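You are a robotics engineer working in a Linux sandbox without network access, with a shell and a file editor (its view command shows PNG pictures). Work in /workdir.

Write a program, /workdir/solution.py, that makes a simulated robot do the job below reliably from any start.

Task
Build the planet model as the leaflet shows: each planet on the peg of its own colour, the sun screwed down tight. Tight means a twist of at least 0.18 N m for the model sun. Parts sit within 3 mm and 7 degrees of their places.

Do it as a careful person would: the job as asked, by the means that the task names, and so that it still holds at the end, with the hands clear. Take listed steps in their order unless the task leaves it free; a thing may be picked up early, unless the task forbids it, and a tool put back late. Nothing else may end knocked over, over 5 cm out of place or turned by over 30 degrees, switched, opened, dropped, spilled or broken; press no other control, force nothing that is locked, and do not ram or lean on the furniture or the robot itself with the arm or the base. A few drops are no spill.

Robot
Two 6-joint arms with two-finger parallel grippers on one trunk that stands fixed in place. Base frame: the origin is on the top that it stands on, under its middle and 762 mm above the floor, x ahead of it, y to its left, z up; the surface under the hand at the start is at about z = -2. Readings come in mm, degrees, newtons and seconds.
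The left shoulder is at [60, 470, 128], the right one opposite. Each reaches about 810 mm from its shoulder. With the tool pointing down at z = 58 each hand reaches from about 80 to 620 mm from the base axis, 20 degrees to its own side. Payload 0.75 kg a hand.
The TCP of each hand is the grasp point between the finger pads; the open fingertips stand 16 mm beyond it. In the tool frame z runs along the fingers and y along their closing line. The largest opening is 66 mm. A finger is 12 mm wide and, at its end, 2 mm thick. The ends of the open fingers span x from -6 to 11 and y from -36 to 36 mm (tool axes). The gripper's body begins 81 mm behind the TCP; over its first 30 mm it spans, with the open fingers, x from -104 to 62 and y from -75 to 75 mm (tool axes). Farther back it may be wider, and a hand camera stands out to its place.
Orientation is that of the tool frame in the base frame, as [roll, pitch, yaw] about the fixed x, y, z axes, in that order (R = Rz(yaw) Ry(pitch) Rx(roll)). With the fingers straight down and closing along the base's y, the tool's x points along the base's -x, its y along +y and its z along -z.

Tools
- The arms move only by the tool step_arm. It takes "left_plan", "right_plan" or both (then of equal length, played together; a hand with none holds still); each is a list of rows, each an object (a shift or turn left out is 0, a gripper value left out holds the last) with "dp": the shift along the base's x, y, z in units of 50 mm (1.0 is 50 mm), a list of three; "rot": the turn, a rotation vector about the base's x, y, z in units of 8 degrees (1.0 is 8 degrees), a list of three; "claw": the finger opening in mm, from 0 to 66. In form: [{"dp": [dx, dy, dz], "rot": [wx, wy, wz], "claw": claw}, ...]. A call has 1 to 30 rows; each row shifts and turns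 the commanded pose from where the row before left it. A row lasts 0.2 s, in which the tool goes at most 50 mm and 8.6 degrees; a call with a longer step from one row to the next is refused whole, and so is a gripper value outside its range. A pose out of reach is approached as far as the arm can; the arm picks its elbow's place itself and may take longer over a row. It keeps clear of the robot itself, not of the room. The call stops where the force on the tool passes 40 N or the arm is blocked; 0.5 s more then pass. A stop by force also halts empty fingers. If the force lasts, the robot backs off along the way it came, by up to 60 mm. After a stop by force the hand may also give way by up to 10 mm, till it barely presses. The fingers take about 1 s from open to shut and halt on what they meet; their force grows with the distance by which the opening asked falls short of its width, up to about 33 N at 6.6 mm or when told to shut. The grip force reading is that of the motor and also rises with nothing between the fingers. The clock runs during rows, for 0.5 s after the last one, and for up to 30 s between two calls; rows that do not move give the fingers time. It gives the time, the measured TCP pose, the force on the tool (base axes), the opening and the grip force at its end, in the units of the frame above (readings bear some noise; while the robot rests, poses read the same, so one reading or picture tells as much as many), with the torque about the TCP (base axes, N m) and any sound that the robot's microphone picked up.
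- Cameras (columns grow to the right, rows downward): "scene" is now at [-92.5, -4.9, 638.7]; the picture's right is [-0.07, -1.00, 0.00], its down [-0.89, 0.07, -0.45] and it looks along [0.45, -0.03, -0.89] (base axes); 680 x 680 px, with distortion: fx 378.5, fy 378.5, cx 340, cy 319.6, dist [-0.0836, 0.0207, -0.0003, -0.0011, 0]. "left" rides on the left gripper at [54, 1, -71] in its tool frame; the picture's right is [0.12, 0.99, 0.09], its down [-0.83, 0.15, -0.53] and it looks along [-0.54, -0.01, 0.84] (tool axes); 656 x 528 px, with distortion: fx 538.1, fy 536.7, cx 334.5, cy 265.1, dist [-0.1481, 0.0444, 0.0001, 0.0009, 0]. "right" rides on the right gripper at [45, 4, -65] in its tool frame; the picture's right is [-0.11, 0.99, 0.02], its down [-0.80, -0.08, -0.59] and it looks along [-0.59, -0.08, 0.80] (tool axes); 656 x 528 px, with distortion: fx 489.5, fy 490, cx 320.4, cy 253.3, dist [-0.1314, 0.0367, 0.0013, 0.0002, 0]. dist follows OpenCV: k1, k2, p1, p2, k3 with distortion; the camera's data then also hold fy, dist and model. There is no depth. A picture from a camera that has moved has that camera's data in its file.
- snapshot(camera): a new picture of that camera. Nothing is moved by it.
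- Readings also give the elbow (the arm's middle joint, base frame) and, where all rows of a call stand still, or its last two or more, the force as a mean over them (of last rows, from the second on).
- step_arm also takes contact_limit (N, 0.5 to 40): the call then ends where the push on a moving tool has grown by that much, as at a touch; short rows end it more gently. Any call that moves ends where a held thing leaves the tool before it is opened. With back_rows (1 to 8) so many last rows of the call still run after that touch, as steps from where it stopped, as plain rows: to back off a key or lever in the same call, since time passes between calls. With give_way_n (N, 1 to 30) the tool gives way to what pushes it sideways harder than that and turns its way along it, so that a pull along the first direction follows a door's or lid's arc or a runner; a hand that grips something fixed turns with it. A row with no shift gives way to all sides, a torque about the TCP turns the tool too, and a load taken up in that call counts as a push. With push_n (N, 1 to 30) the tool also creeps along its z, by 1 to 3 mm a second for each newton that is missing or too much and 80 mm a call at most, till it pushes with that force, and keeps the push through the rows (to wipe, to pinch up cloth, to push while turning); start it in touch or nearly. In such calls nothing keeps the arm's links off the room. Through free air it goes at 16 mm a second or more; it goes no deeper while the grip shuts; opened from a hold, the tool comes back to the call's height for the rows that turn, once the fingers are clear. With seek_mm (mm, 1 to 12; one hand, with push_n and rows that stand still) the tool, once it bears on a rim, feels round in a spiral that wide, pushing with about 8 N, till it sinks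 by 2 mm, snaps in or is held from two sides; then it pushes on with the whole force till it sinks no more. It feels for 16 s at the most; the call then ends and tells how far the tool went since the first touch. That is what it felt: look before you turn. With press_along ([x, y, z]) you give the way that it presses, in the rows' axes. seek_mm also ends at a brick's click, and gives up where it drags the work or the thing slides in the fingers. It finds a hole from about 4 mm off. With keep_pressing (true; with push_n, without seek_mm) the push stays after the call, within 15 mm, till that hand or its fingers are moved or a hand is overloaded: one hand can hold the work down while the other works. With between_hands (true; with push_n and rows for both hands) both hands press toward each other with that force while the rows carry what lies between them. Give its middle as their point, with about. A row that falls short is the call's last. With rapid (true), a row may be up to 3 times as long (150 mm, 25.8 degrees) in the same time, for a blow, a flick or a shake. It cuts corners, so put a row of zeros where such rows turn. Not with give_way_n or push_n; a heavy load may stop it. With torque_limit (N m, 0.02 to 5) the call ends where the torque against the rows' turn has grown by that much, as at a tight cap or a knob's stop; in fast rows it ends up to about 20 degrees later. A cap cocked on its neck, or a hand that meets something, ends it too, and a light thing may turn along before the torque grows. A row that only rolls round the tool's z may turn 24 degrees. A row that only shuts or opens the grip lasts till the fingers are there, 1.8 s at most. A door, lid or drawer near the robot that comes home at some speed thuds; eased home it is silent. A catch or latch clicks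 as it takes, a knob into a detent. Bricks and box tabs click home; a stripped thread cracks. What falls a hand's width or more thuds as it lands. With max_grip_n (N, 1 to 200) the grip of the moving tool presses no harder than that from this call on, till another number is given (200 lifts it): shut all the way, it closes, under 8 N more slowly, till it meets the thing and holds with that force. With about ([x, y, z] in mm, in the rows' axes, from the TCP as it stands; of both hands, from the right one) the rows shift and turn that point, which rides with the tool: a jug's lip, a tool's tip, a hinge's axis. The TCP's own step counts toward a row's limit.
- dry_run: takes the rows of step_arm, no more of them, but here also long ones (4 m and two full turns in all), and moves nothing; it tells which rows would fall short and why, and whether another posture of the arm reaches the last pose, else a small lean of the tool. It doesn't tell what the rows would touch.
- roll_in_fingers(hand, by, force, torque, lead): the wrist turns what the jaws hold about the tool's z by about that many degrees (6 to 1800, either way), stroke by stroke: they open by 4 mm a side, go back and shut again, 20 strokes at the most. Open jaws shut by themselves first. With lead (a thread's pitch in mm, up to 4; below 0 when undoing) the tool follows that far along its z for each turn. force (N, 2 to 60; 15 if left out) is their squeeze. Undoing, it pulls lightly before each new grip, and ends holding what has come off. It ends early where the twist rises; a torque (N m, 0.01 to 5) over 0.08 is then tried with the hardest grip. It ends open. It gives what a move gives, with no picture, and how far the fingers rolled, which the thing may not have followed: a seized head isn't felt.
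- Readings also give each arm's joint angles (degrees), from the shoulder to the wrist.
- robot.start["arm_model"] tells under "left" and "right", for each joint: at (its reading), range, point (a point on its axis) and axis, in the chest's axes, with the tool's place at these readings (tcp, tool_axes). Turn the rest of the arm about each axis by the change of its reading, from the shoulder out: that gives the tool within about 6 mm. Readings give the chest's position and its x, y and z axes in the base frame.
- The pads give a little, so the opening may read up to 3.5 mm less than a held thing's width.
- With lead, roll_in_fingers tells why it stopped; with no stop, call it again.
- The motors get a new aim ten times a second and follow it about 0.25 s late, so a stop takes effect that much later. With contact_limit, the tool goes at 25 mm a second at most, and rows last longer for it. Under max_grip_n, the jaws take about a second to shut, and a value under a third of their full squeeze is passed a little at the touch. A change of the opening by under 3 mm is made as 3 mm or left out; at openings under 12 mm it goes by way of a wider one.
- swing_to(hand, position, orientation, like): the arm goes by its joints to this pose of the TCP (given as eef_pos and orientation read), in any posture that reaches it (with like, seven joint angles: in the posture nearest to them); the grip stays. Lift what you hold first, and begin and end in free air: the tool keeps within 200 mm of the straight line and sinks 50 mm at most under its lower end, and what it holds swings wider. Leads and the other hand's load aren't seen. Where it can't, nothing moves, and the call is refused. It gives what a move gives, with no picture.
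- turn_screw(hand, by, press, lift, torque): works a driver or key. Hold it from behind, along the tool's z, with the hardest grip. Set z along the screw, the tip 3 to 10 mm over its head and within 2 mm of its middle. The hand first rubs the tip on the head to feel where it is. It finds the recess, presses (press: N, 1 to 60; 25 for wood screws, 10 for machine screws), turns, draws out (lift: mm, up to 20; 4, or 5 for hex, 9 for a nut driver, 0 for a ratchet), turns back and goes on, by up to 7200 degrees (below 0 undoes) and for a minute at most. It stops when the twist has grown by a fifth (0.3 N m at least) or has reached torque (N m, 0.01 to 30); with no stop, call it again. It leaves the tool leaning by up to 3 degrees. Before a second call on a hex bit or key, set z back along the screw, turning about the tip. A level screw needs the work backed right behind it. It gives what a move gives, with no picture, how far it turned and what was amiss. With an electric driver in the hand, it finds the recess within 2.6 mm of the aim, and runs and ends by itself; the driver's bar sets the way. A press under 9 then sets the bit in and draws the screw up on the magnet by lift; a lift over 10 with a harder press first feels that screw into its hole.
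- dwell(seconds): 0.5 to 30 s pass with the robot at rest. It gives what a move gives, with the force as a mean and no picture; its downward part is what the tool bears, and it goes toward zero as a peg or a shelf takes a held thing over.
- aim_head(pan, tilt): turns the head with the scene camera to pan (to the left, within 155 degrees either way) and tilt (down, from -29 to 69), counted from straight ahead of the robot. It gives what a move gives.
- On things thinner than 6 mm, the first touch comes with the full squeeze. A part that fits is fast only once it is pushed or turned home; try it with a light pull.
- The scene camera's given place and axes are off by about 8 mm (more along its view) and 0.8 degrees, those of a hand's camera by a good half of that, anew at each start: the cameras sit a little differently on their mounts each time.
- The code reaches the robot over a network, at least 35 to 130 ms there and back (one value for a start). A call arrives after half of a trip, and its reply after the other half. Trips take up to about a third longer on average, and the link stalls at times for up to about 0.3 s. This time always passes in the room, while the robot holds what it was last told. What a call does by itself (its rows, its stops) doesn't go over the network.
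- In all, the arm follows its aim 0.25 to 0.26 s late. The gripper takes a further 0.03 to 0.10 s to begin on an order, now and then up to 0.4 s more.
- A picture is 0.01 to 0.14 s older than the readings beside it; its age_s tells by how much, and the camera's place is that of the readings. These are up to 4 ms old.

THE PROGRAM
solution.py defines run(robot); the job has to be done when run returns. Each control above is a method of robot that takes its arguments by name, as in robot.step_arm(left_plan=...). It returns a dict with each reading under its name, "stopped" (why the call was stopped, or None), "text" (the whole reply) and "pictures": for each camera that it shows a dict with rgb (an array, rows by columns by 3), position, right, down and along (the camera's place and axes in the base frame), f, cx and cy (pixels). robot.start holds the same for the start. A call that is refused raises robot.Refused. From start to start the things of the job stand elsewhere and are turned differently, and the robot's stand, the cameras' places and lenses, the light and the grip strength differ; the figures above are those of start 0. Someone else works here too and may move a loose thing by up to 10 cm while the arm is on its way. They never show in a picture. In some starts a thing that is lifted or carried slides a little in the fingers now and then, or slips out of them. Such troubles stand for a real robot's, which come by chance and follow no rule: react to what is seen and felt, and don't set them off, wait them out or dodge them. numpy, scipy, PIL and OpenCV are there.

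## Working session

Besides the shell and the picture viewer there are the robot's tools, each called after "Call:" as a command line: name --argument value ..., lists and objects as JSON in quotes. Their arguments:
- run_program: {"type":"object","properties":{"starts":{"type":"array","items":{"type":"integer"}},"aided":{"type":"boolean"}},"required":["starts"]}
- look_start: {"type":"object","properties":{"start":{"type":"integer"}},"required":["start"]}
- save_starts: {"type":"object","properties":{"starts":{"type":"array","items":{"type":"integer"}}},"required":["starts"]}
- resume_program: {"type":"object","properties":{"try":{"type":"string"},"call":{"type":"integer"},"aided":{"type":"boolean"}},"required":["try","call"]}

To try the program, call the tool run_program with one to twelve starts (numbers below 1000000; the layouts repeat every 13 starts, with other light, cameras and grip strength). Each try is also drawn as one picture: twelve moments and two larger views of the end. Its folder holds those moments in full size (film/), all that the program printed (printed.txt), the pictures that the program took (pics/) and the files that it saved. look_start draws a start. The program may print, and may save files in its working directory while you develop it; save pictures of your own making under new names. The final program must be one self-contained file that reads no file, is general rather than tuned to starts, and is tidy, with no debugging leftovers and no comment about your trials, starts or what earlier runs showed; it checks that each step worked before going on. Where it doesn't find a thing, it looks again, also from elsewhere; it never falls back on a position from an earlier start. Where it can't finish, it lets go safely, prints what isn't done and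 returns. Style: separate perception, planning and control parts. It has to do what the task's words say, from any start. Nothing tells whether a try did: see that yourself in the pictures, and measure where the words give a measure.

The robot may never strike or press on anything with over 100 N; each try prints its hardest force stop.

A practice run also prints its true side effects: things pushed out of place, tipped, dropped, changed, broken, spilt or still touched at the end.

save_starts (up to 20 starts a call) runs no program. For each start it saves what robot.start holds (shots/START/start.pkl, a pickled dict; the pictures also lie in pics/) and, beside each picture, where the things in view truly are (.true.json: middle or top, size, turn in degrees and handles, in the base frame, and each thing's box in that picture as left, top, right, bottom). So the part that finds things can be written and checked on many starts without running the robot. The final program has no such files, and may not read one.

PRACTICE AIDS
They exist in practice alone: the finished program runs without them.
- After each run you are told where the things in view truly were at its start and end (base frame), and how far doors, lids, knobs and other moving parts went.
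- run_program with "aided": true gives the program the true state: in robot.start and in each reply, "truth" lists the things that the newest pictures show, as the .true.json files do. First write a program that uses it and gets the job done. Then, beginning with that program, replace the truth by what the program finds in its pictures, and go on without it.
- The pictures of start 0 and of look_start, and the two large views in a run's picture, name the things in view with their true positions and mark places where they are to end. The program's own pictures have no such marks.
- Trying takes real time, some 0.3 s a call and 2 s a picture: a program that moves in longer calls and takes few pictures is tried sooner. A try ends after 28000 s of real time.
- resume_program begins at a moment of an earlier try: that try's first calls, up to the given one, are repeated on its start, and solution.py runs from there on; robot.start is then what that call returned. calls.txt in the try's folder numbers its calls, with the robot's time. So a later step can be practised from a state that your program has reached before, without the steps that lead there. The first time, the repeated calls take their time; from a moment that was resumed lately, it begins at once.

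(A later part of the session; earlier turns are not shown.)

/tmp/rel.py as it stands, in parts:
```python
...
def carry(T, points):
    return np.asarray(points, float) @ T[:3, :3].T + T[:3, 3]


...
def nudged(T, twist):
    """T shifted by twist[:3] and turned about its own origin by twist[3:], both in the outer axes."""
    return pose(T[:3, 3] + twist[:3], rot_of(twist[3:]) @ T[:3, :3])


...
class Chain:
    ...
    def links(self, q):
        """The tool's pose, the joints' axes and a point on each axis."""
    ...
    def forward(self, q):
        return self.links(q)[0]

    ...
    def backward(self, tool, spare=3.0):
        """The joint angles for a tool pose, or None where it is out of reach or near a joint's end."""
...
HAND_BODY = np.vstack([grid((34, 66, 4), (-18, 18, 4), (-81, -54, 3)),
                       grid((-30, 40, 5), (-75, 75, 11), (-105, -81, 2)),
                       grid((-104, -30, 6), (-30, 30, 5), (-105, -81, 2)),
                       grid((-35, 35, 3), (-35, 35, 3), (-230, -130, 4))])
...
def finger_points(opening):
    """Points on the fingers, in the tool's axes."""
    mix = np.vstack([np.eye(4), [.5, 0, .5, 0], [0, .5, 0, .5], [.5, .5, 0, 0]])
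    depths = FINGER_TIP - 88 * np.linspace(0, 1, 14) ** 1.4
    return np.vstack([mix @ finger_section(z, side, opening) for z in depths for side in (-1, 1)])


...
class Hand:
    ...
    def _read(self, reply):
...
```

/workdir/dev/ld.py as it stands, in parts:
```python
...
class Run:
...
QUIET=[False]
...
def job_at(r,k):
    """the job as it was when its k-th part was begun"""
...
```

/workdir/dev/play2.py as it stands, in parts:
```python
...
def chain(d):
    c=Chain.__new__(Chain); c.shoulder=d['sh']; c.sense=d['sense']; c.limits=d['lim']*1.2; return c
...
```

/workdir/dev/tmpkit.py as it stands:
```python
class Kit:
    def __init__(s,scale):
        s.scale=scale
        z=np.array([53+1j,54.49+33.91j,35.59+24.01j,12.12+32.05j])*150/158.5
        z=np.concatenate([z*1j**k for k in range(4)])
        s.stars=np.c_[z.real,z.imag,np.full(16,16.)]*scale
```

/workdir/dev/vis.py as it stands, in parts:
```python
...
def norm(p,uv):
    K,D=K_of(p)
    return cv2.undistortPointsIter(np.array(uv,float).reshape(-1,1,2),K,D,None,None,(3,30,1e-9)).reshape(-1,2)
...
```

View /tmp/a.png

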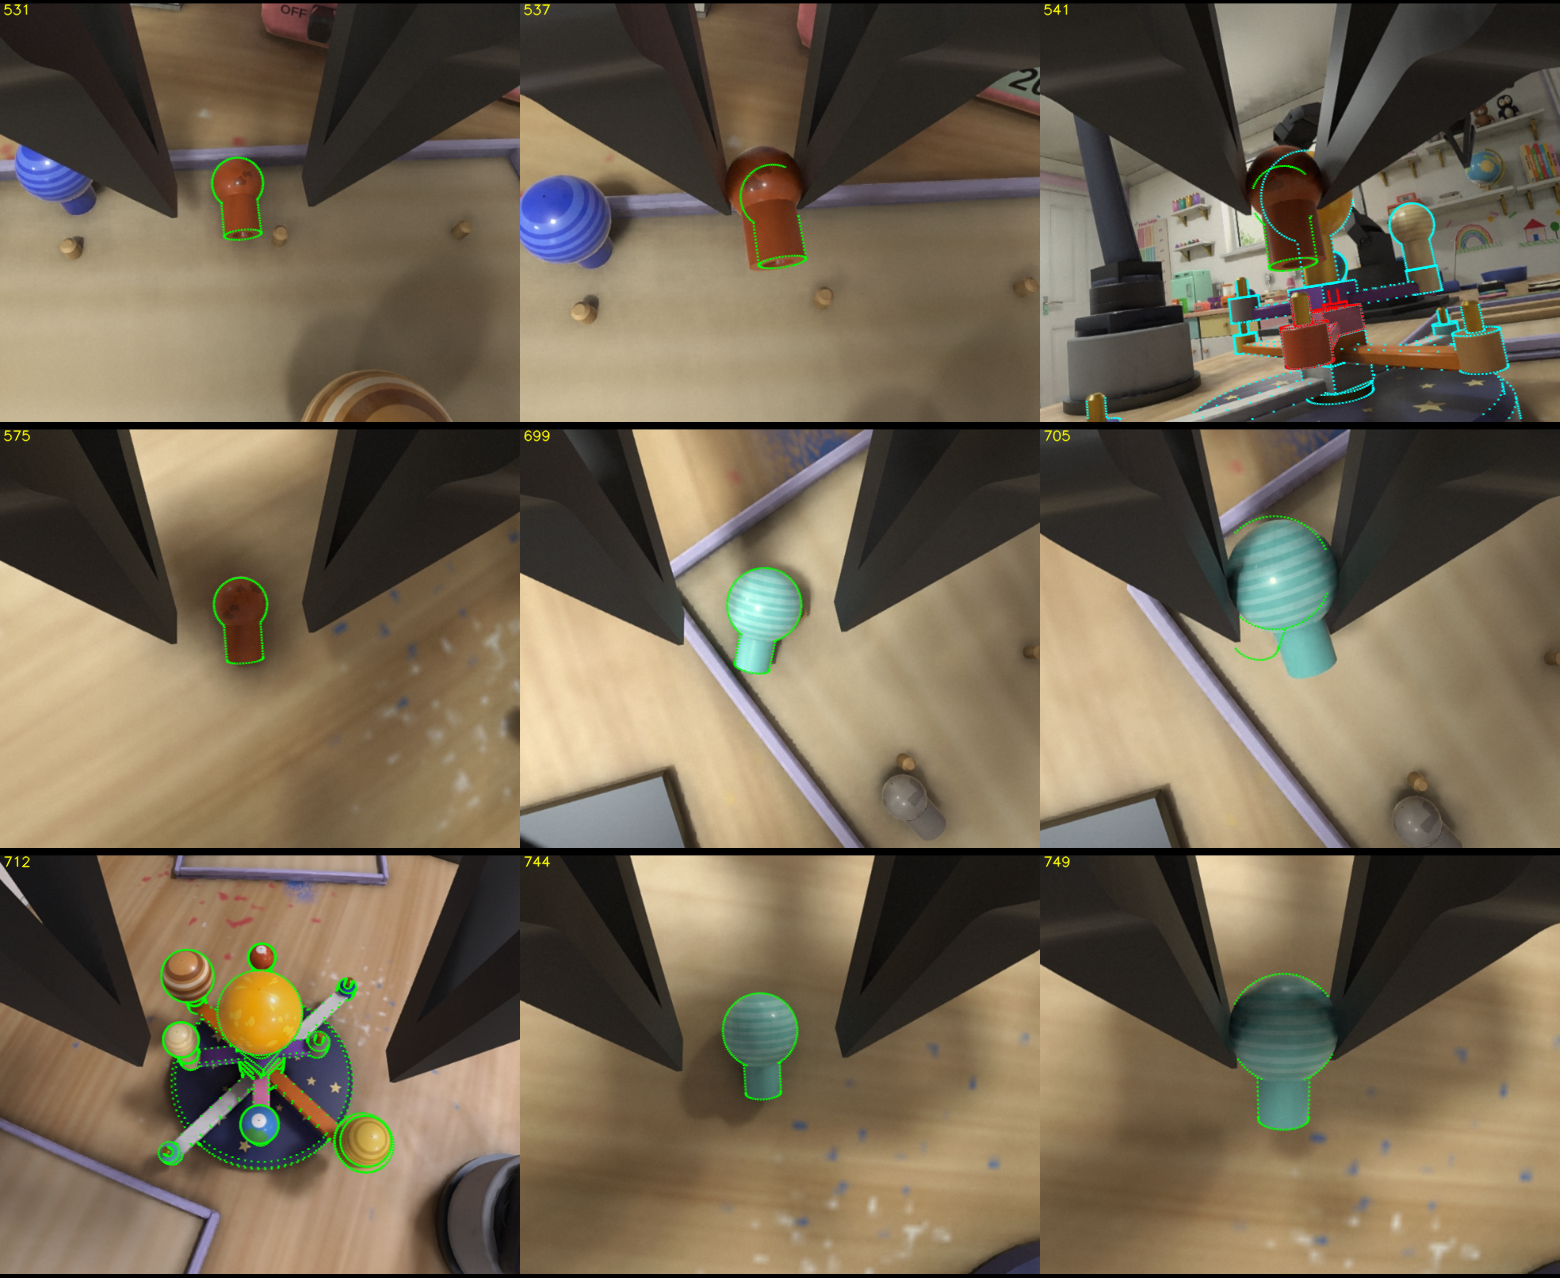

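```bash
cd /workdir; cat > /tmp/g.py <<'EOF'
exec(open('/workdir/dev/ld.py').read())
QUIET[0]=True
r=Run('020_start49'); j=job_at(r,11); h=j.crew.right
def gaps(q):
    T,ax,pt=h.chain.links(q); P=carry(T,np.vstack([HAND_BODY,finger_points(25)])); d=np.linalg.norm(P[:,:2],axis=1)
    fore=np.linspace(pt[2],pt[3],10)
    return 'axis dist hand %.0f'%d.min(),np.round(np.vstack([HAND_BODY,finger_points(25)])[d.argmin()]),'z %.0f'%P[d.argmin(),2],'wrist',np.round(pt[3]),'elbow',np.round(pt[2])
cmd=None
for c in range(745,755):
    l=r.log[c-1]; p=l['reply']
    if l['call']!='step_arm': continue
    rows=l['args'].get('right_plan')
    if not rows: print(c,'left'); continue
    if c==749:
        T=h.chain.forward(h.q)
        for k,x in enumerate(rows):
            T=nudged(T,np.r_[np.array(x.get('dp',[0,0,0.]))*50,np.radians(np.array(x.get('rot',[0,0,0.]))*8)]); q=h.chain.backward(T,0)
            if k%2==0: print('  row',k+1,np.round(T[:3,3]),np.round(np.degrees(q)),*gaps(q))
    h._read(p)
    print(c,len(rows),'dp',np.round(sum(np.array(x.get('dp',[0,0,0.])) for x in rows)*50),p['right_eef_pos'],np.round(np.degrees(h.q)),p['right_force'],*gaps(h.q))
EOF
python /tmp/g.py; python - <<'EOF'
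import cv2,glob,numpy as np
fs=sorted(glob.glob('/workdir/runs/020_start49/film/*'))
im=cv2.imread(fs[-1]); im=(255*(im/255.)**0.6).astype(np.uint8); cv2.imwrite('/tmp/a.png',cv2.resize(im[180:620,150:680],None,fx=1.6,fy=1.6))
EOF
```

```text
745 4 dp [-0.  4. -2.] [81.8, -210.9, 2.3] [106.   5. 140. -39.  48. -52.] [-0.1, -2.6, 5.0] axis dist hand 144 [   5.  -75. -105.] z 97 wrist [ -12. -222.  178.] elbow [  37. -390.  422.]
746 3 dp [0. 0. 0.] [81.1, -209.3, 2.3] [106.   5. 140. -39.  48. -52.] [-0.9, -2.2, 5.3] axis dist hand 143 [   5.  -75. -105.] z 96 wrist [ -13. -221.  178.] elbow [  36. -389.  422.]
747 5 dp [-3.  3. 35.] [79.4, -210.3, 32.8] [107.  -1. 138. -35.  54. -57.] [1.4, 0.7, -2.4] axis dist hand 143 [   5.  -75. -105.] z 127 wrist [ -14. -222.  209.] elbow [  44. -417.  429.]
  row 1 [  79. -210.   41.] [107.  -3. 138. -35.  54. -57.] axis dist hand 145 [-12. -75. -81.] z 109 wrist [ -13. -227.  218.] elbow [  48. -429.  431.]
  row 3 [  83. -183.   53.] [105.  -0. 132. -35.  57. -48.] axis dist hand 114 [-30. -75. -81.] z 119 wrist [ -12. -199.  228.] elbow [  45. -414.  428.]
  row 5 [  90. -157.   53.] [103.   5. 126. -35.  60. -36.] axis dist hand 88 [ -30.  -75. -105.] z 146 wrist [ -10. -165.  227.] elbow [  41. -387.  422.]
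  row 7 [  98. -133.   53.] [101.  10. 119. -35.  62. -25.] axis dist hand 49 [-104.  -30.  -81.] z 86 wrist [  -6. -132.  224.] elbow [  39. -361.  413.]
  row 9 [ 106. -109.   57.] [ 99.  14. 113. -35.  65. -14.] axis dist hand 15 [-104.  -30. -105.] z 120 wrist [   1. -105.  227.] elbow [  39. -343.  405.]
  row 11 [116. -86.  63.] [ 97.  17. 107. -35.  68.  -3.] axis dist hand 5 [-104.   30. -105.] z 108 wrist [  9. -79. 231.] elbow [  41. -326.  397.]
  row 13 [126. -66.  84.] [ 96.  18. 101. -35.  70.   7.] axis dist hand 28 [ -35.    0. -230.] z 272 wrist [ 18. -62. 252.] elbow [  45. -324.  396.]
  row 15 [137. -47.  98.] [ 94.  19.  96. -35.  73.  18.] axis dist hand 8 [ -35.   35. -197.] z 243 wrist [ 28. -43. 266.] elbow [  48. -315.  391.]
  row 17 [150. -30. 103.] [ 93.  23.  90. -35.  75.  29.] axis dist hand 14 [   0.   35. -230.] z 274 wrist [ 39. -22. 268.] elbow [  52. -300.  382.]
  row 19 [164. -15. 109.] [ 91.  25.  84. -35.  78.  40.] axis dist hand 17 [   0.   35. -230.] z 281 wrist [ 51.  -4. 274.] elbow [  57. -287.  373.]
  row 21 [178.  -2. 116.] [ 90.  28.  78. -35.  80.  51.] axis dist hand 13 [  35.   35. -230.] z 276 wrist [ 64.  12. 280.] elbow [  62. -276.  364.]
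  row 23 [193.  10. 118.] [ 88.  31.  73. -36.  83.  62.] axis dist hand 38 [  35.    0. -230.] z 290 wrist [ 78.  28. 280.] elbow [  67. -263.  353.]
  row 25 [208.  19. 119.] [ 86.  35.  67. -36.  85.  74.] axis dist hand 55 [  35.  -35. -230.] z 296 wrist [ 93.  43. 280.] elbow [  74. -251.  341.]
  row 27 [224.  26. 115.] [ 85.  38.  61. -36.  88.  85.] axis dist hand 66 [  35.  -35. -230.] z 286 wrist [108.  56. 275.] elbow [  81. -238.  326.]
  row 29 [240.  31. 100.] [ 83.  43.  56. -37.  90.  97.] axis dist hand 87 [  35.  -35. -230.] z 265 wrist [125.  71. 259.] elbow [  90. -223.  306.]
749 30 dp [169. 242.  54.] [99.8, -116.1, 56.7] [101.  13. 115. -35.  65. -17.] [0.1, -3.2, 0.5] axis dist hand 22 [-104.  -30. -105.] z 115 wrist [  -7. -114.  225.] elbow [  37. -349.  408.]
750 3 dp [  4.  -0. -15.] [99.8, -116.1, 56.7] [101.  13. 115. -35.  65. -17.] [1.1, -2.4, -0.7] axis dist hand 22 [-104.  -30. -105.] z 115 wrist [  -7. -114.  225.] elbow [  37. -349.  408.]
751 3 dp [0. 0. 0.] [99.8, -116.1, 56.7] [101.  13. 115. -35.  65. -17.] [0.4, -3.3, 0.1] axis dist hand 22 [-104.  -30. -105.] z 115 wrist [  -7. -114.  225.] elbow [  37. -349.  408.]
752 9 dp [ -3.   4. 121.] [100.9, -116.2, 56.7] [101.  13. 115. -35.  65. -17.] [0.5, -1.4, 0.1] axis dist hand 22 [-104.  -30. -105.] z 115 wrist [  -6. -114.  226.] elbow [  37. -348.  408.]
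753 25 dp [ 177. -324.   56.] [100.9, -116.2, 56.7] [101.  13. 115. -35.  65. -17.] [1.3, -1.4, -0.1] axis dist hand 22 [-104.  -30. -105.] z 115 wrist [  -6. -114.  225.] elbow [  37. -348.  408.]
754 27 dp [-19. -94.  -5.] [100.9, -116.2, 56.7] [101.  13. 115. -35.  65. -17.] [0.2, -1.5, 0.4] axis dist hand 22 [-104.  -30. -105.] z 115 wrist [  -6. -114.  225.] elbow [  37. -348.  408.]
```

View /tmp/a.png

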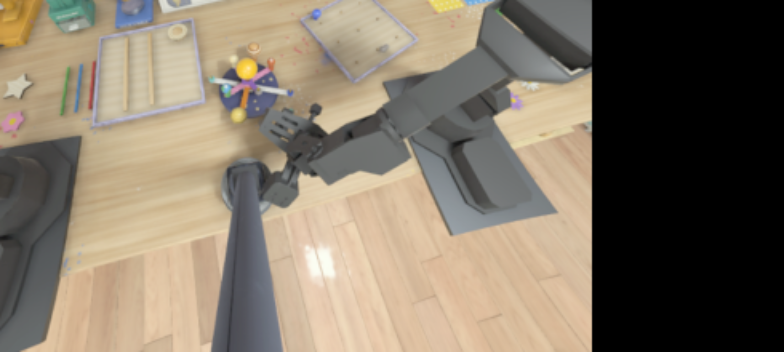

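```bash
cd /workdir && wc -l dev/src/* && cat dev/src/a_head.py dev/src/b_kit.py
```

```text
   182 dev/src/a_head.py
   270 dev/src/b_kit.py
   367 dev/src/c_view.py
   236 dev/src/c_wfind.py
   196 dev/src/c_xbench.py
   269 dev/src/d_plan.py
   198 dev/src/e_hand.py
   592 dev/src/f_job.py
  2310 total
"""Builds the planet model: four orbit arms on the post, the sun screwed down, eight planets, the ring.

The file has five parts: geometry, the kit's shapes, perception, planning and control.
Lengths are in mm; poses are 4 x 4 matrices in the robot's base frame unless said otherwise.
"""
import copy
import itertools
from dataclasses import dataclass
from functools import cached_property

import cv2
import numpy as np
from scipy.optimize import least_squares
from scipy.spatial.transform import Rotation


# ======================================================================================
# Geometry and kinematics
# ======================================================================================

UP = np.array([0.0, 0.0, 1.0])


def rot_x(a):
    c, s = np.cos(a), np.sin(a)
    return np.array([[1, 0, 0], [0, c, -s], [0, s, c]])


def rot_y(a):
    c, s = np.cos(a), np.sin(a)
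    return np.array([[c, 0, s], [0, 1, 0], [-s, 0, c]])


def rot_z(a):
    c, s = np.cos(a), np.sin(a)
    return np.array([[c, -s, 0], [s, c, 0], [0, 0, 1]])


def rot_of(vector):
    return cv2.Rodrigues(np.array(vector, float))[0]


def vector_of(rot):
    return Rotation.from_matrix(rot).as_rotvec()


def unit(v):
    v = np.asarray(v, float)
    return v / np.maximum(np.linalg.norm(v, axis=-1, keepdims=True), 1e-12)


def wrap(angle, period=2 * np.pi):
    return (angle + period / 2) % period - period / 2


def grid(*ranges):
    """All combinations of evenly spaced values; each range is given as first, last and count."""
    return np.array(list(itertools.product(*(np.linspace(*spec) for spec in ranges))))


def pose(position=(0, 0, 0), rot=None):
    result = np.eye(4)
    result[:3, 3] = position
    if rot is not None:
        result[:3, :3] = rot
    return result


def inverse(T):
    return pose(-T[:3, :3].T @ T[:3, 3], T[:3, :3].T)


def carry(T, points):
    return np.asarray(points, float) @ T[:3, :3].T + T[:3, 3]


def shifted(T, shift):
    return pose(T[:3, 3] + shift, T[:3, :3])


def raised(T, height):
    return shifted(T, UP * height)


def nudged(T, twist):
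    """T shifted by twist[:3] and turned about its own origin by twist[3:], both in the outer axes."""
    return pose(T[:3, 3] + twist[:3], rot_of(twist[3:]) @ T[:3, :3])


def twist_between(A, B):
    return np.r_[B[:3, 3] - A[:3, 3], vector_of(B[:3, :3] @ A[:3, :3].T)]


def yaw_of(T):
    return np.arctan2(T[1, 0] - T[0, 1], T[0, 0] + T[1, 1])


def tilt_of(T):
    """The angle in degrees between the z axis of T and the vertical."""
    return np.degrees(np.arccos(np.clip(T[2, 2], -1, 1)))


def levelled(T):
    return pose(T[:3, 3], rot_z(yaw_of(T)))


def turn_onto(a, b):
    """The shortest turn that takes the unit vector a to the unit vector b."""
    axis = np.cross(a, b)
    return rot_of(unit(axis) * np.arctan2(np.linalg.norm(axis), a @ b))


def tool_rot(heading, pitch=0.0, roll=0.0):
    """Fingers down, the camera behind them looking along heading; pitch swings the tips ahead (degrees)."""
    heading, pitch, roll = np.radians([heading, pitch, roll])
    return rot_z(heading) @ rot_y(-pitch) @ rot_x(roll) @ np.diag([-1.0, 1.0, -1.0])


class Chain:
    """The six joints of one arm. Angles are in radians."""

    UPPER_ARM = np.array([59.55, 0.0, 300.0])
    FOREARM = 300.0
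    HAND = 199.8
    FLANGE = np.array([[0.0, 0.0, 1.0], [0.0, 1.0, 0.0], [-1.0, 0.0, 0.0]])

    def __init__(self, description, chest):
        self.shoulder = np.round(np.asarray(chest, float) + description['point'][1])
        self.sense = np.sign(description['axis'][0][2])
        self.limits = np.radians(np.delete(description['range'], 2, axis=0))

    def links(self, q):
        """The tool's pose, the joints' axes and a point on each axis."""
        waist = rot_z(self.sense * q[0])
        upper = waist @ rot_y(q[1])
        fore = upper @ rot_y(q[2] - np.pi / 2)
        hand = fore @ rot_x(self.sense * q[3]) @ rot_y(q[4])
        elbow = self.shoulder + upper @ self.UPPER_ARM
        wrist = elbow + fore[:, 0] * self.FOREARM
        tool = pose(wrist + hand[:, 0] * self.HAND, hand @ rot_x(self.sense * q[5]) @ self.FLANGE)
        axes = [self.sense * UP, waist[:, 1], waist[:, 1], self.sense * fore[:, 0], hand[:, 1],
                self.sense * hand[:, 0]]
        return tool, np.array(axes), np.array([self.shoulder, self.shoulder, elbow, wrist, wrist, wrist])

    def forward(self, q):
        return self.links(q)[0]

    def jacobian(self, q, point):
        _, axes, points = self.links(q)
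        return np.vstack([np.cross(axes, point - points).T, axes.T])

    def backward(self, tool, spare=3.0):
        """The joint angles for a tool pose, or None where it is out of reach or near a joint's end."""
        to_wrist = tool[:3, 3] - tool[:3, 2] * self.HAND - self.shoulder
        upper, span = np.linalg.norm(self.UPPER_ARM), np.linalg.norm(to_wrist)
        if not 120 < span < upper + self.FOREARM - spare:
            return None
        crook = np.arctan2(self.UPPER_ARM[0], self.UPPER_ARM[2])
        azimuth = np.arctan2(to_wrist[1], to_wrist[0])
        at_shoulder = np.arccos((upper ** 2 + span ** 2 - self.FOREARM ** 2) / (2 * upper * span))
        at_elbow = np.arccos((upper ** 2 + self.FOREARM ** 2 - span ** 2) / (2 * upper * self.FOREARM))
        q1 = np.arccos(to_wrist[2] / span) - at_shoulder - crook
        q2 = np.pi - at_elbow + crook
        W = (rot_z(azimuth) @ rot_y(q1 + q2 - np.pi / 2)).T @ tool[:3, :3] @ self.FLANGE.T
        q = np.array([self.sense * azimuth, q1, q2, self.sense * np.arctan2(W[1, 0], -W[2, 0]),
                      np.arccos(np.clip(W[0, 0], -1, 1)), self.sense * np.arctan2(W[0, 1], W[0, 2])])
        margin = np.radians(spare)
        inside = np.all((q > self.limits[:, 0] + margin) & (q < self.limits[:, 1] - margin))
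        return q if inside and q[4] > np.radians(8) else None

    def gravity(self, q):
        """The torque (N m) that the arm's own weight roughly puts on each joint."""
        tool, axes, points = self.links(q)
        masses = ((0.8, 0.3 * points[1] + 0.7 * points[2], 2), (0.75, (points[2] + points[3]) / 2, 3),
                  (0.9, tool[:3, 3] - 110 * tool[:3, 2], 6))
        torque = np.zeros(6)
        for mass, centre, count in masses:
            lever = (centre - points[:count]) * mass * 9.81e-3
            torque[:count] += lever[:, 0] * axes[:count, 1] - lever[:, 1] * axes[:count, 0]
        return torque


# ======================================================================================
# Shapes: the gripper, the kit and the leaflet's plan
# ======================================================================================

FINGER_TIP = 16.5


def finger_section(z, side, opening, margin=0.0):
    """The four corners of a finger's cross-section at z, in the tool's axes."""
    back = min(FINGER_TIP - z, 63.5)
    inner, outer = opening / 2 - margin, opening / 2 + 1.6 + 0.27 * back + margin
    front = 8.5 + 0.33 * back + margin
    corners = (-1.5 - 0.16 * back - margin, inner), (-1.5 - 0.46 * back - margin, outer), (front, inner), (front, outer)
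    return np.array([(x, side * y, z) for x, y in corners])


def slab_span(origin, direction, half):
    """Where lines enter and leave the slabs from -half to half."""
    direction = np.where(np.abs(direction) < 1e-9, 1e-9, direction)
    a, b = (-half - origin) / direction, (half - origin) / direction
    return np.minimum(a, b), np.maximum(a, b)


def round_span(origin, direction, radius):
    """Where lines enter and leave a circle or ball round zero; an empty span where they miss it."""
    a = np.maximum((direction ** 2).sum(axis=1), 1e-12)
    b = (origin * direction).sum(axis=1) / a
    square = b * b - ((origin ** 2).sum(axis=1) - radius ** 2) / a
    root = np.where(square > 0, np.sqrt(np.abs(square)), -1.0)
    return -b - root, -b + root


def segment(a, b, spacing):
    count = int(np.clip(np.linalg.norm(b - a) / spacing, 2, 20))
    return a + np.outer((np.arange(count) + 0.5) / count, b - a), np.tile(unit(b - a), (count, 1))


def circle(centre, u, v, count):
    angles = (np.arange(count) + 0.5) * 2 * np.pi / count
    cos, sin = np.cos(angles)[:, None], np.sin(angles)[:, None]
    return centre + cos * u + sin * v, unit(cos * v - sin * u)


def joined(pieces):
    return tuple(np.vstack(part) for part in zip(*pieces)) if pieces else (np.zeros((0, 3)), np.zeros((0, 3)))


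class Block:
    """An upright box; with no height it is a square drawn on a face."""

    def __init__(self, x, length, width, bottom, top, yaw=0.0):
        self.place = pose([x, 0, (bottom + top) / 2], rot_z(yaw))
        self.half = np.array([length, width, top - bottom]) / 2

    def outline(self, eye):
        eye = carry(inverse(self.place), eye)
        pieces = []
        for axis, a, b in itertools.product(range(3), (-1, 1), (-1, 1)):
            signs = np.roll([0, a, b], axis)
            flat = self.half[2] == 0
            if (signs[2] > 0 if flat else np.any(signs * eye > self.half)):
                reach = np.eye(3)[axis] * self.half
                pieces.append(segment(signs * self.half - reach, signs * self.half + reach, 1.5))
        points, along = joined(pieces)
        return carry(self.place, points), along @ self.place[:3, :3].T

    def span(self, origin, direction, margin):
        enter, leave = slab_span(carry(inverse(self.place), origin), direction @ self.place[:3, :3],
                                 np.maximum(self.half + margin, 0))
        return enter.max(axis=1), leave.min(axis=1)

    def distance(self, points):
        beyond = np.abs(carry(inverse(self.place), points)) - self.half
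        return np.linalg.norm(np.maximum(beyond, 0), axis=1) + np.minimum(beyond.max(axis=1), 0)


class Drum:
    """An upright cylinder; rims tells which of its lower and upper edges show as lines."""

    def __init__(self, x, radius, bottom, top, rims=(True, True)):
        self.centre = np.array([x, 0, (bottom + top) / 2])
        self.radius, self.half, self.rims = radius, (top - bottom) / 2, rims

    def outline(self, eye):
        count = int(np.clip(self.radius * max(4, 800 / np.linalg.norm(eye - self.centre)), 12, 90))
        u, v = np.eye(3)[:2] * self.radius
        pieces = [circle(self.centre + side * self.half * UP, u, v, count)
                  for side, drawn in zip((-1, 1), self.rims) if drawn]
        away = (eye - self.centre)[:2]
        if self.half > 0 and np.linalg.norm(away) > self.radius:
            spread = np.arccos(self.radius / np.linalg.norm(away))
            for angle in np.arctan2(away[1], away[0]) + np.array([-spread, spread]):
                middle = self.centre + rot_z(angle) @ u
                pieces.append(segment(middle - self.half * UP, middle + self.half * UP, 0.8))
        return joined(pieces)

    def span(self, origin, direction, margin):
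        origin = origin - self.centre
        low, high = slab_span(origin[:, 2], direction[:, 2], max(self.half + margin, 0))
        enter, leave = round_span(origin[:, :2], direction[:, :2], self.radius + margin)
        return np.maximum(low, enter), np.minimum(high, leave)

    def distance(self, points):
        local = points - self.centre
        beyond = np.c_[np.linalg.norm(local[:, :2], axis=1) - self.radius, np.abs(local[:, 2]) - self.half]
        return np.linalg.norm(np.maximum(beyond, 0), axis=1) + np.minimum(beyond.max(axis=1), 0)


class Ball:
    """A sphere round its part's origin."""

    def __init__(self, radius):
        self.radius = radius

    def outline(self, eye):
        share = min(self.radius / np.linalg.norm(eye), 0.99)
        u = unit(np.cross(eye, [0.3, 0.9, 0.1]))
        v = np.cross(unit(eye), u)
        size = self.radius * np.sqrt(1 - share ** 2)
        return circle(eye * share ** 2, u * size, v * size, 100)

    def span(self, origin, direction, margin):
        return round_span(origin, direction, self.radius + margin)

    def distance(self, points):
        return np.linalg.norm(points, axis=1) - self.radius


class Placed:
    """A solid that has been moved to a pose."""

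    def __init__(self, solid, place):
        self.solid, self.place, self.back = solid, place, inverse(place)

    def outline(self, eye):
        points, along = self.solid.outline(carry(self.back, eye))
        return carry(self.place, points), along @ self.place[:3, :3].T

    def span(self, origin, direction, margin):
        return self.solid.span(carry(self.back, origin), direction @ self.place[:3, :3], margin)

    def distance(self, points):
        return self.solid.distance(carry(self.back, points))


def placed(shape, place):
    """A shape, which is a list of solids, moved to a pose."""
    return [Placed(solid, place) for solid in shape]


def gap_to(shape, points):
    return min((solid.distance(points).min() for solid in shape), default=np.inf)


def hidden_by(shape, eye, points, margin):
    """Which points the shape, grown by margin, hides from the eye."""
    hidden = np.zeros(len(points), bool)
    for solid in shape:
        enter, leave = solid.span(points, eye - points, margin)
        hidden |= (leave > enter + 1e-9) & (leave > 0) & (enter < 1)
    return hidden


# Each planet's radius and its peg's distance from the post.
PLANETS = {'mercury': (9, 40), 'venus': (11, 50), 'earth': (11.5, 56), 'mars': (10, 68),
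           'jupiter': (19, 76), 'saturn': (15.5, 92), 'uranus': (14, 94), 'neptune': (13.5, 104)}
# The arms from the bottom up: the planets of the long and the short end, and where the long end points.
ARMS = {'white': ('neptune', 'uranus', 0), 'orange': ('saturn', 'jupiter', 270),
        'pink': ('mars', 'earth', 45), 'purple': ('venus', 'mercury', 135)}
LEAFLET_ORDER = (*ARMS, 'sun', *PLANETS, 'ring')
# How much redder and how much bluer than the wooden bench each thing is, as logarithms of ratios to green.
TINTS = {'sun': (0.16, -0.9), 'mercury': (-0.06, 0.15), 'venus': (-0.03, -0.07), 'earth': (-0.6, 0.44),
         'mars': (0.6, -0.17), 'jupiter': (0.15, -0.19), 'saturn': (0.01, -0.5), 'uranus': (-0.47, 0.19),
         'neptune': (-0.36, 0.83), 'white': (-0.13, 0.17), 'orange': (0.47, -0.52), 'pink': (0.37, 0.48),
         'purple': (0.1, 0.7), 'ring': (-0.04, 0.0), 'base': (-0.25, 0.8), 'tray': (-0.1, 0.42)}


@dataclass
class Part:
    name: str
    kind: str                   # base, arm, globe or ring
    shape: list
    width: float                # between the fingers
    carrier: str = None         # the part that it sits on
    seat: np.ndarray = None     # its pose on the carrier
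    travel: float = 0.0         # how far above its seat it is just clear of the carrier
    foot: float = 0.0           # how far its underside lies below its origin
    hub_turn: float = 0.0       # of an arm's square hub against its bar
    thread: float = 0.0         # how much of the way down it has to be screwed

    @cached_property
    def surface(self):
        """Some points on the part."""
        return np.vstack([solid.outline(1e3 * eye)[0][::6] for solid in self.shape for eye in np.eye(3) - 0.2])

    def lying(self, azimuth):
        """The turn of a globe that lies on its side with its stem towards azimuth."""
        stem = self.shape[1].radius
        tilt = np.arctan2(stem, self.foot) + np.arccos(self.width / 2 / np.hypot(stem, self.foot))
        return rot_z(azimuth) @ rot_y(-tilt)


@dataclass
class Tray:
    place: np.ndarray
    length: float           # between the middles of its side walls
    height: float

    FLOOR = 3.5

    @property
    def width(self):
        return 0.96 * self.length

    def holds(self, point):
        return np.abs(carry(inverse(self.place), point)[:2]).max() < self.length / 2 + 5

    @property
    def walls(self):
        sides = [(self.width, self.length), (self.length, self.width)] * 2
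        return [Placed(Block(across / 2, 5, along + 5, 0, self.height), self.place @ pose(rot=rot_z(k * np.pi / 2)))
                for k, (across, along) in enumerate(sides)]


class Kit:
    """The parts of the model at one scale."""

    def __init__(self, scale):
        self.scale = s = scale
        quarter = np.array([50.14 + 1.73j, 51.06 + 32.9j, 33.32 + 23.25j, 10.99 + 30.51j])
        spots = np.concatenate([quarter * 1j ** k for k in range(4)])
        self.stars = np.c_[spots.real, spots.imag, np.full(16, 16.0)] * s
        self.parts = {}

        def drum(x, radius, bottom, top, rims=(True, True)):
            return Drum(x * s, radius * s, bottom * s, top * s, rims)

        def block(x, length, width, bottom, top, yaw=0.0):
            return Block(x * s, length * s, width * s, bottom * s, top * s, yaw)

        def add(name, kind, shape, width, carrier=None, at=(0, 0, 0), yaw=0.0, travel=0.0, foot=0.0, hub_turn=0.0):
            self.parts[name] = Part(name, kind, shape, width * s, carrier, pose(np.multiply(at, s), rot_z(yaw)),
                                    travel * s, foot * s, hub_turn)

        upper, lower = (False, True), (True, False)
        add('base', 'base', [drum(0, 75, 0, 11.7), drum(0, 71.1, 11.7, 16, upper), drum(0, 16, 16, 20),
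                             block(0, 8, 8, 20, 65), drum(0, 2.9, 65, 79, (False, False))], 8)
        for level, (name, (far, near, bearing)) in enumerate(ARMS.items()):
            ends = {far: PLANETS[far][1], near: -PLANETS[near][1]}
            turn = np.radians(bearing % 90)
            shape = [block(0, 24, 24, 0, 11.8, turn), block(0, 8.7, 8.7, 11.8, 11.8, turn),
                     block((ends[far] + ends[near]) / 2, ends[far] - ends[near], 10.2, 0, 6.2)]
            for x in ends.values():
                shape += [drum(x, 7.5, 0, 11.8), drum(x, 2.85, 11.8, 20.5, lower)]
            height = 20 + 12 * level
            add(name, 'arm', shape, 24, 'base', (0, 0, height), np.radians(bearing), 83 - height, hub_turn=turn)
            for planet, x in ends.items():
                radius = PLANETS[planet][0]
                foot = radius + 11
                shape = [Ball(radius * s), drum(0, 6.95, -foot, 0, lower)]
                if planet == 'saturn':
                    radius = 18.6
                    shape.append(drum(0, radius, -5.2, -3.8))
                add(planet, 'globe', shape, 2 * radius, name, (x, 0, 12 + foot), travel=12.5, foot=foot)
        shape = [Ball(23.95 * s), drum(0, 8.75, -46, 0, lower)]
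        add('sun', 'globe', shape, 48, 'base', (0, 0, 114), travel=15.5, foot=46)
        self.parts['sun'].thread = 7.2 * s
        add('ring', 'ring', [drum(0, 27, 0, 6), drum(0, 16.1, 6, 6, upper)], 54, 'saturn', (0, 0, -3.8), travel=19)
```

```bash
cd /workdir && cat dev/src/d_plan.py
```

```text
# ======================================================================================
# Planning
# ======================================================================================

HAND_BODY = np.vstack([grid((34, 66, 4), (-18, 18, 4), (-81, -54, 3)),
                       grid((-30, 40, 5), (-75, 75, 11), (-105, -81, 2)),
                       grid((-104, -30, 6), (-30, 30, 5), (-105, -81, 2)),
                       grid((-35, 35, 3), (-35, 35, 3), (-230, -130, 4))])
FAR_EDGE = 480.0                    # beyond this x the bench is taken up by other people's things
MODEL_YAW = np.radians(-135)        # turned so, the model lets the left hand hold each arm square to its hub


def own_body(hand):
    """The trunk and the shoulder of a hand's arm."""
    shoulder = placed([Drum(0, 62, 0, 200), Drum(0, 100, 0, 70)], pose(hand.chain.shoulder * [1, 1, 0]))
    return [Drum(0, 45, 0, 700), Drum(0, 62, 0, 20)] + shoulder


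def finger_points(opening):
    """Points on the fingers, in the tool's axes."""
    mix = np.vstack([np.eye(4), [.5, 0, .5, 0], [0, .5, 0, .5], [.5, .5, 0, 0]])
    depths = FINGER_TIP - 88 * np.linspace(0, 1, 14) ** 1.4
    return np.vstack([mix @ finger_section(z, side, opening) for z in depths for side in (-1, 1)])


def opening_for(part):
    return min(part.width + 16, 66)


def awkwardness(hand, tool, opening, rise, solids, bench):
    """How unfit a tool pose is for work: infinite where the hand can't be there and rise mm above."""
    q = hand.calibration.readings_for(tool, 4)
    if q is None or not hand.reaches(raised(tool, rise), 4):
        return np.inf
    body = carry(tool, HAND_BODY)
    points = np.vstack([body, carry(tool, finger_points(opening)), carry(tool, finger_points(opening - 9))])
    points = np.vstack([points, points + 15 * UP])
    gaps = np.array([body[:, 2].min() - bench.table - 5] + [solid.distance(points).min() for solid in solids])
    stretch = np.linalg.norm(tool[:3, 3] + rise * UP - tool[:3, 2] * Chain.HAND - hand.chain.shoulder)
    tray = bench.trays[hand.side]
    beyond_tray = body[:, 0].max() - tray.place[0, 3] - tray.width / 2 - 10
    excess = [*(7 - gaps) / 2, (stretch - 555) / 20, (stretch - 586) / 4, beyond_tray / 25, (q[2] - 2.6) / 0.08,
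              abs(q[3]) / 0.9, (0.6 - q[4]) / 0.2, abs(q[5]) / 2.5, (abs(q[5]) - 2.75) / 0.08]
    repeats = sum(np.linalg.norm(twist_between(tool, other) / np.repeat([30, 0.4], 3)) < 1 for other in bench.mishaps)
    return np.sum(np.maximum(excess, 0) ** 2) + 3 * repeats


def blindness(hand, part, held):
    """A penalty for a way of holding a globe that keeps the hand's camera from seeing its foot and the peg below."""
    rim = part.shape[1].radius * round_about(48)
    points = carry(held, np.c_[rim.real, rim.imag, np.full(48, -part.foot)])
    camera, solids = hand.camera(), placed(part.shape, held)
    hidden = hidden_by(solids[::2], camera.eye, points, 1.0) | hidden_by(solids[1:2], camera.eye, points, -0.1)
    framed = camera.frames(camera.project(points), 10)
    useless = framed.mean() < 0.3 or held[0, 2] > 0.1 or abs(held[1, 2]) > 0.3
    return 25 * max(0.3 - np.mean(framed & ~hidden), 0) + 40 * useless


def globe_grips(part, at):
    """Tool poses that take a globe by its ball, each after its penalty."""
    tilt = np.radians(tilt_of(at))
    lying = tilt > 0.4
    room = max(part.width / 2, part.foot * np.cos(tilt) + part.shape[1].radius * np.sin(tilt)) - 1.2
    first = np.degrees(np.arctan2(at[1, 2], at[0, 2])) if lying else 0
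    pitches = (-44, -38, -30, -20, 0, 20, 38) if lying else (6, 12, 17, 22, 28, 35, 44)
    for heading, pitch in itertools.product(first + np.arange(0, 360, 15), pitches):
        rot, penalty = tool_rot(heading, pitch), (pitch / (40 if lying else 25)) ** 2
        tool = pose(at[:3, 3] - rot @ [4.5, 0, 3.0], rot)
        below = at[2, 3] - carry(tool, finger_section(FINGER_TIP, 1, 0))[:, 2].min()
        back = (UP - rot[:, 2]) / (1 - rot[2, 2])
        askew = abs(rot[:, 1] @ at[:3, 2])
        if askew < 0.7:
            yield penalty + 4 * askew, shifted(tool, back * max(below - room, 0))
            if lying:
                yield penalty + 4 * askew + 5, shifted(tool, back * (below - 5))


def flat_grips(part, at):
    """Tool poses that take an arm by its hub, the base by its post or the ring by its rim, each after its penalty."""
    pitches = {0: 0, 10: 0.2, 20: 0.8, 30: 2, 40: 5, -12: 1, -22: 2.5}
    for heading, pitch in itertools.product(range(0, 360, 15 if part.kind == 'ring' else 90), pitches):
        over_bar = part.kind == 'arm' and bool(part.hub_turn or heading % 180)
        tip = 6.8 if over_bar else {'arm': 2.5, 'base': 36.0, 'ring': -1.0}[part.kind]
        rot = tool_rot(heading + np.degrees(part.hub_turn), pitch)
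        lean = np.sin(np.radians(pitch))
        yield (pitches[pitch] + 2 * over_bar,
               at @ pose((tip + 5 * abs(lean)) * UP - rot @ [3.5 + 3 * lean, 0, FINGER_TIP], rot))


@dataclass
class Goal:
    pose: np.ndarray
    final: bool             # the part's seat, as against a resting place on the way to it
    penalty: float = 0.0


@dataclass
class Transfer:
    cost: float
    hand: object = None
    grip: np.ndarray = None         # the tool's pose when it takes the part
    release: np.ndarray = None      # and when it sets it down
    goal: Goal = None


def resting_places(hand, part, bench):
    """Goals on the free table beside the trunk, where a globe can be stood up or laid in a handier way."""
    spots = grid((95, 55, 3), (200, 260, 3), (bench.table, bench.table, 1)) * [1, np.sign(hand.chain.shoulder[1]), 1]
    spot = max(spots, key=lambda spot: min(gap_to(bench.solids(part.name), spot[None]), 65))
    goals = [Goal(pose(spot + part.foot * UP), False, 14.0)]
    if part.kind == 'globe':
        goals += [Goal(pose(spot + part.width / 2 * UP, part.lying(azimuth)), False, 28.0) for azimuth in (-0.4, 0.4)]
    return goals


def release_for(hand, part, held, goal, bench):
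    """The least awkward tool pose that sets a part, held so, down at a goal; it is given after its cost."""
    solids = near(bench.solids(part.name) + own_body(hand), goal.pose)
    spins = np.angle(round_about(24)) if part.kind in ('globe', 'ring') or not goal.final else [0]
    tools = [goal.pose @ pose(rot=rot_z(spin)) @ inverse(held) for spin in spins]
    costs = [awkwardness(hand, tool, part.width + 8, part.travel + 14, solids, bench) for tool in tools]
    blind = blindness(hand, part, held) if part.kind == 'globe' and goal.final else 0
    return min(costs) + goal.penalty + blind, tools[np.argmin(costs)]


def near(solids, place):
    """Those of the solids that a hand at work at this place might touch."""
    return [solid for solid in solids if solid.distance(place[None, :3, 3] + 60 * UP)[0] < 230]


def plan_transfer(hand, part, goals, bench):
    """The least awkward way for a hand to take a part to one of the goals."""
    at = bench.pose_of(part.name)
    globe = part.kind == 'globe'
    solids = near(bench.solids(part.name) + own_body(hand), at) + (placed(part.shape[1:2], at) if globe else [])
    grips = [(penalty + awkwardness(hand, tool, opening_for(part), 40, solids, bench), tool)
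             for penalty, tool in (globe_grips if globe else flat_grips)(part, at)]
    best, releases = Transfer(np.inf), {}
    for (cost, grip), goal in itertools.product(sorted(grips, key=lambda grip: grip[0]), goals):
        if cost + goal.penalty >= best.cost:
            continue
        held = inverse(grip) @ at
        if part.kind in ('globe', 'ring'):
            held = held @ pose(rot=rot_z(np.arctan2(-held[1, 0], held[1, 1])))
        key = (id(goal), *np.round(held[:3, :3], 2).ravel(), *np.round(held[:3, 3]))
        if key not in releases:
            releases[key] = release_for(hand, part, held, goal, bench)
        more, release = releases[key]
        if np.isfinite(more):
            more += 0.3 * abs(hand.joints_for(grip)[5] - hand.joints_for(release)[5])
        if cost + more < best.cost:
            best = Transfer(cost + more, hand, grip, release, goal)
    return best


def vantage(hand, release, bench):
    """A pose near that of release from which the camera sees the seat and much of the model past the held part."""
    part, camera = hand.part, hand.camera(hand.opening)
    model, seat = bench.shape_of(['base', *bench.mounted]), bench.seat_of(part)
    tip = carry(seat, (part.travel - part.foot - 8) * UP)
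    load = placed(part.shape, hand.held)
    local = np.vstack([HAND_BODY, finger_points(hand.opening), carry(hand.held, part.surface)])
    back = unit(release[:3, 0] * [1, 1, 0])

    def merit(offset):
        tool = shifted(release, offset @ [back, np.cross(UP, back), UP] + part.travel * UP)
        if not hand.reaches(tool, 4):
            return -np.inf
        points = carry(tool, visible_outline(camera, model, inverse(tool), load)[0])
        close = np.sum(np.linalg.norm(points - tip, axis=1) < 22)
        cramped = max(10 - gap_to(model + own_body(hand), carry(tool, local)), 0)
        return min(close / 15, 5) + min(len(points) / 80, 5) - np.linalg.norm(offset) / 25 - cramped

    best = max(grid((-15, 45, 5), (-28, 28, 3), (14, 38, 2)), key=merit)
    return shifted(release, best @ [back, np.cross(UP, back), UP] + part.travel * UP)


def building_site(hands, bench):
    """A pose for the base that both hands reach well and where neither it nor its lowest arm meets a tray."""
    base, arm = bench.kit.parts['base'], bench.kit.parts[LEAFLET_ORDER[0]]
    points = np.vstack([base.surface, carry(arm.seat, arm.surface)])
    solids = bench.solids('base')

    def cost(T):
        far = max(np.linalg.norm((T[:3, 3] - hand.chain.shoulder)[:2]) for hand in hands)
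        excess = [(far - 490) / 30, (230 - np.linalg.norm(T[:2, 3])) / 15, (17 - gap_to(solids, carry(T, points))) / 3]
        return np.sum(np.maximum(excess, 0) ** 2)

    sites = grid((170, 280, 23), (-140, 40, 37), (bench.table, bench.table, 1))
    return min((pose(site, rot_z(MODEL_YAW)) for site in sites), key=cost)


def stand_off(hand, tool, height, bench):
    """A free pose above and behind the given one, from which the camera still looks at the same spot."""
    if height > 60:
        pitch = np.arctan2(-tool[2, 0], -tool[2, 2])
        upright = tool @ pose(rot=rot_y(max(pitch - np.radians(15), 0)))
        tool = upright if hand.reaches(upright) else tool
    back = tool[:3, :3] @ (hand.calibration.mount[:3, 3] - [4, 0, 14])
    aside = unit(back * [1, 1, 0]) * min(np.linalg.norm(back[:2]) / max(back[2], 1), 1.0)
    poses = [shifted(tool, height * share * (UP + slant * aside)) for share in (1, 0.7, 0.4) for slant in (1, 0.5, 0)]
    solids, local = own_body(hand) + near(bench.solids(), tool), np.vstack([HAND_BODY, finger_points(hand.opening)])
    reachable = [T for T in poses if hand.reaches(T)] or [raised(tool, 0.4 * height)]
    return max(reachable, key=lambda T: min(gap_to(solids, carry(T, local)), 5))


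def aimed_at(hand, target, heading, pitch, roll, distance):
    """A reachable pose from which the camera sees the target, or None; heading counts from the arm's direction."""
    away = target - hand.chain.shoulder
    mount = hand.calibration.mount
    for k in range(16):
        rot = tool_rot(np.degrees(np.arctan2(away[1], away[0])) + heading * max(1 - k / 14, 0), pitch + 3 * k, roll)
        tool = pose(target - rot @ (mount[:3, 2] * distance + mount[:3, 3]) - rot[:, 0] * [15, 15, 0], rot)
        tool[2, 3] = max(tool[2, 3], 110)
        body = carry(tool, HAND_BODY)
        if hand.reaches(tool, 12) and gap_to(own_body(hand), body) > 10 and body[:, 0].max() < FAR_EDGE:
            return tool
    return None


def lifted_clear(hand, q, solids, floor, margin):
    """The posture q with the shoulder turned back till hand and load are above floor and margin mm off the solids."""
    local = np.vstack([HAND_BODY, finger_points(hand.opening),
                       carry(hand.held, hand.part.surface) if hand.part else finger_points(66 - hand.opening / 2)])
    for _ in range(20):
        tool = hand.calibration.tool(q)
        points = carry(tool, local)
        lack = max(floor - points[:, 2].min(), margin - gap_to(solids, points))
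        if lack <= 0:
            break
        q = q - np.eye(6)[1] * (lack + 4) / np.linalg.norm((tool[:3, 3] - hand.chain.shoulder)[:2])
    return q


def route(hand, goal, bench):
    """Joint readings along a way to the posture goal that rises, swings evenly over all that is known and sinks."""
    knots = np.linspace(hand.q, goal, 15)
    solids = bench.solids()
    floor = bench.table + (40 if hand.part else 90)
    lifts = np.array([q[1] - lifted_clear(hand, q, solids, floor, 18)[1] for q in knots])
    knots[:, 1] -= np.maximum.reduce([lifts, np.r_[lifts[1:], 0], np.r_[0, lifts[:-1]]])
    knots = np.vstack([hand.q, knots, goal])
    twists = np.array([twist_between(*pair) for pair in itertools.pairwise(map(hand.chain.forward, knots))])
    rows = np.maximum(np.linalg.norm(twists[:, :3] * [1, 1, 1.4], axis=1) / 34,
                      np.linalg.norm(twists[:, 3:], axis=1) / 0.125)
    way = np.r_[0, np.cumsum(rows + 1e-6)]
    speeds = np.r_[0.4, np.ones(int(way[-1])), 0.6, 0.25]
    stops = np.cumsum(speeds) / speeds.sum() * way[-1]
    return list(np.array([np.interp(stops, way, joint) for joint in knots.T]).T)


class Aim:
    """A belief of how far a peg lies from where it is seen; each miss makes the places round it less likely."""

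    PLACES = grid((-3, 3, 25), (-3, 3, 25), (0, 0, 1))

    def __init__(self):
        self.belief = (1 + np.sum(self.PLACES ** 2, axis=1) / 2.5) ** -3

    def _nearness(self, place, reach):
        return np.exp(-np.sum((self.PLACES - place)[:, :2] ** 2, axis=1) / reach ** 2)

    def missed(self, place):
        self.belief *= 1 - 0.85 * self._nearness(place, 0.75)

    def best(self):
        return max(self.PLACES, key=lambda place: self.belief @ self._nearness(place, 0.9))
```

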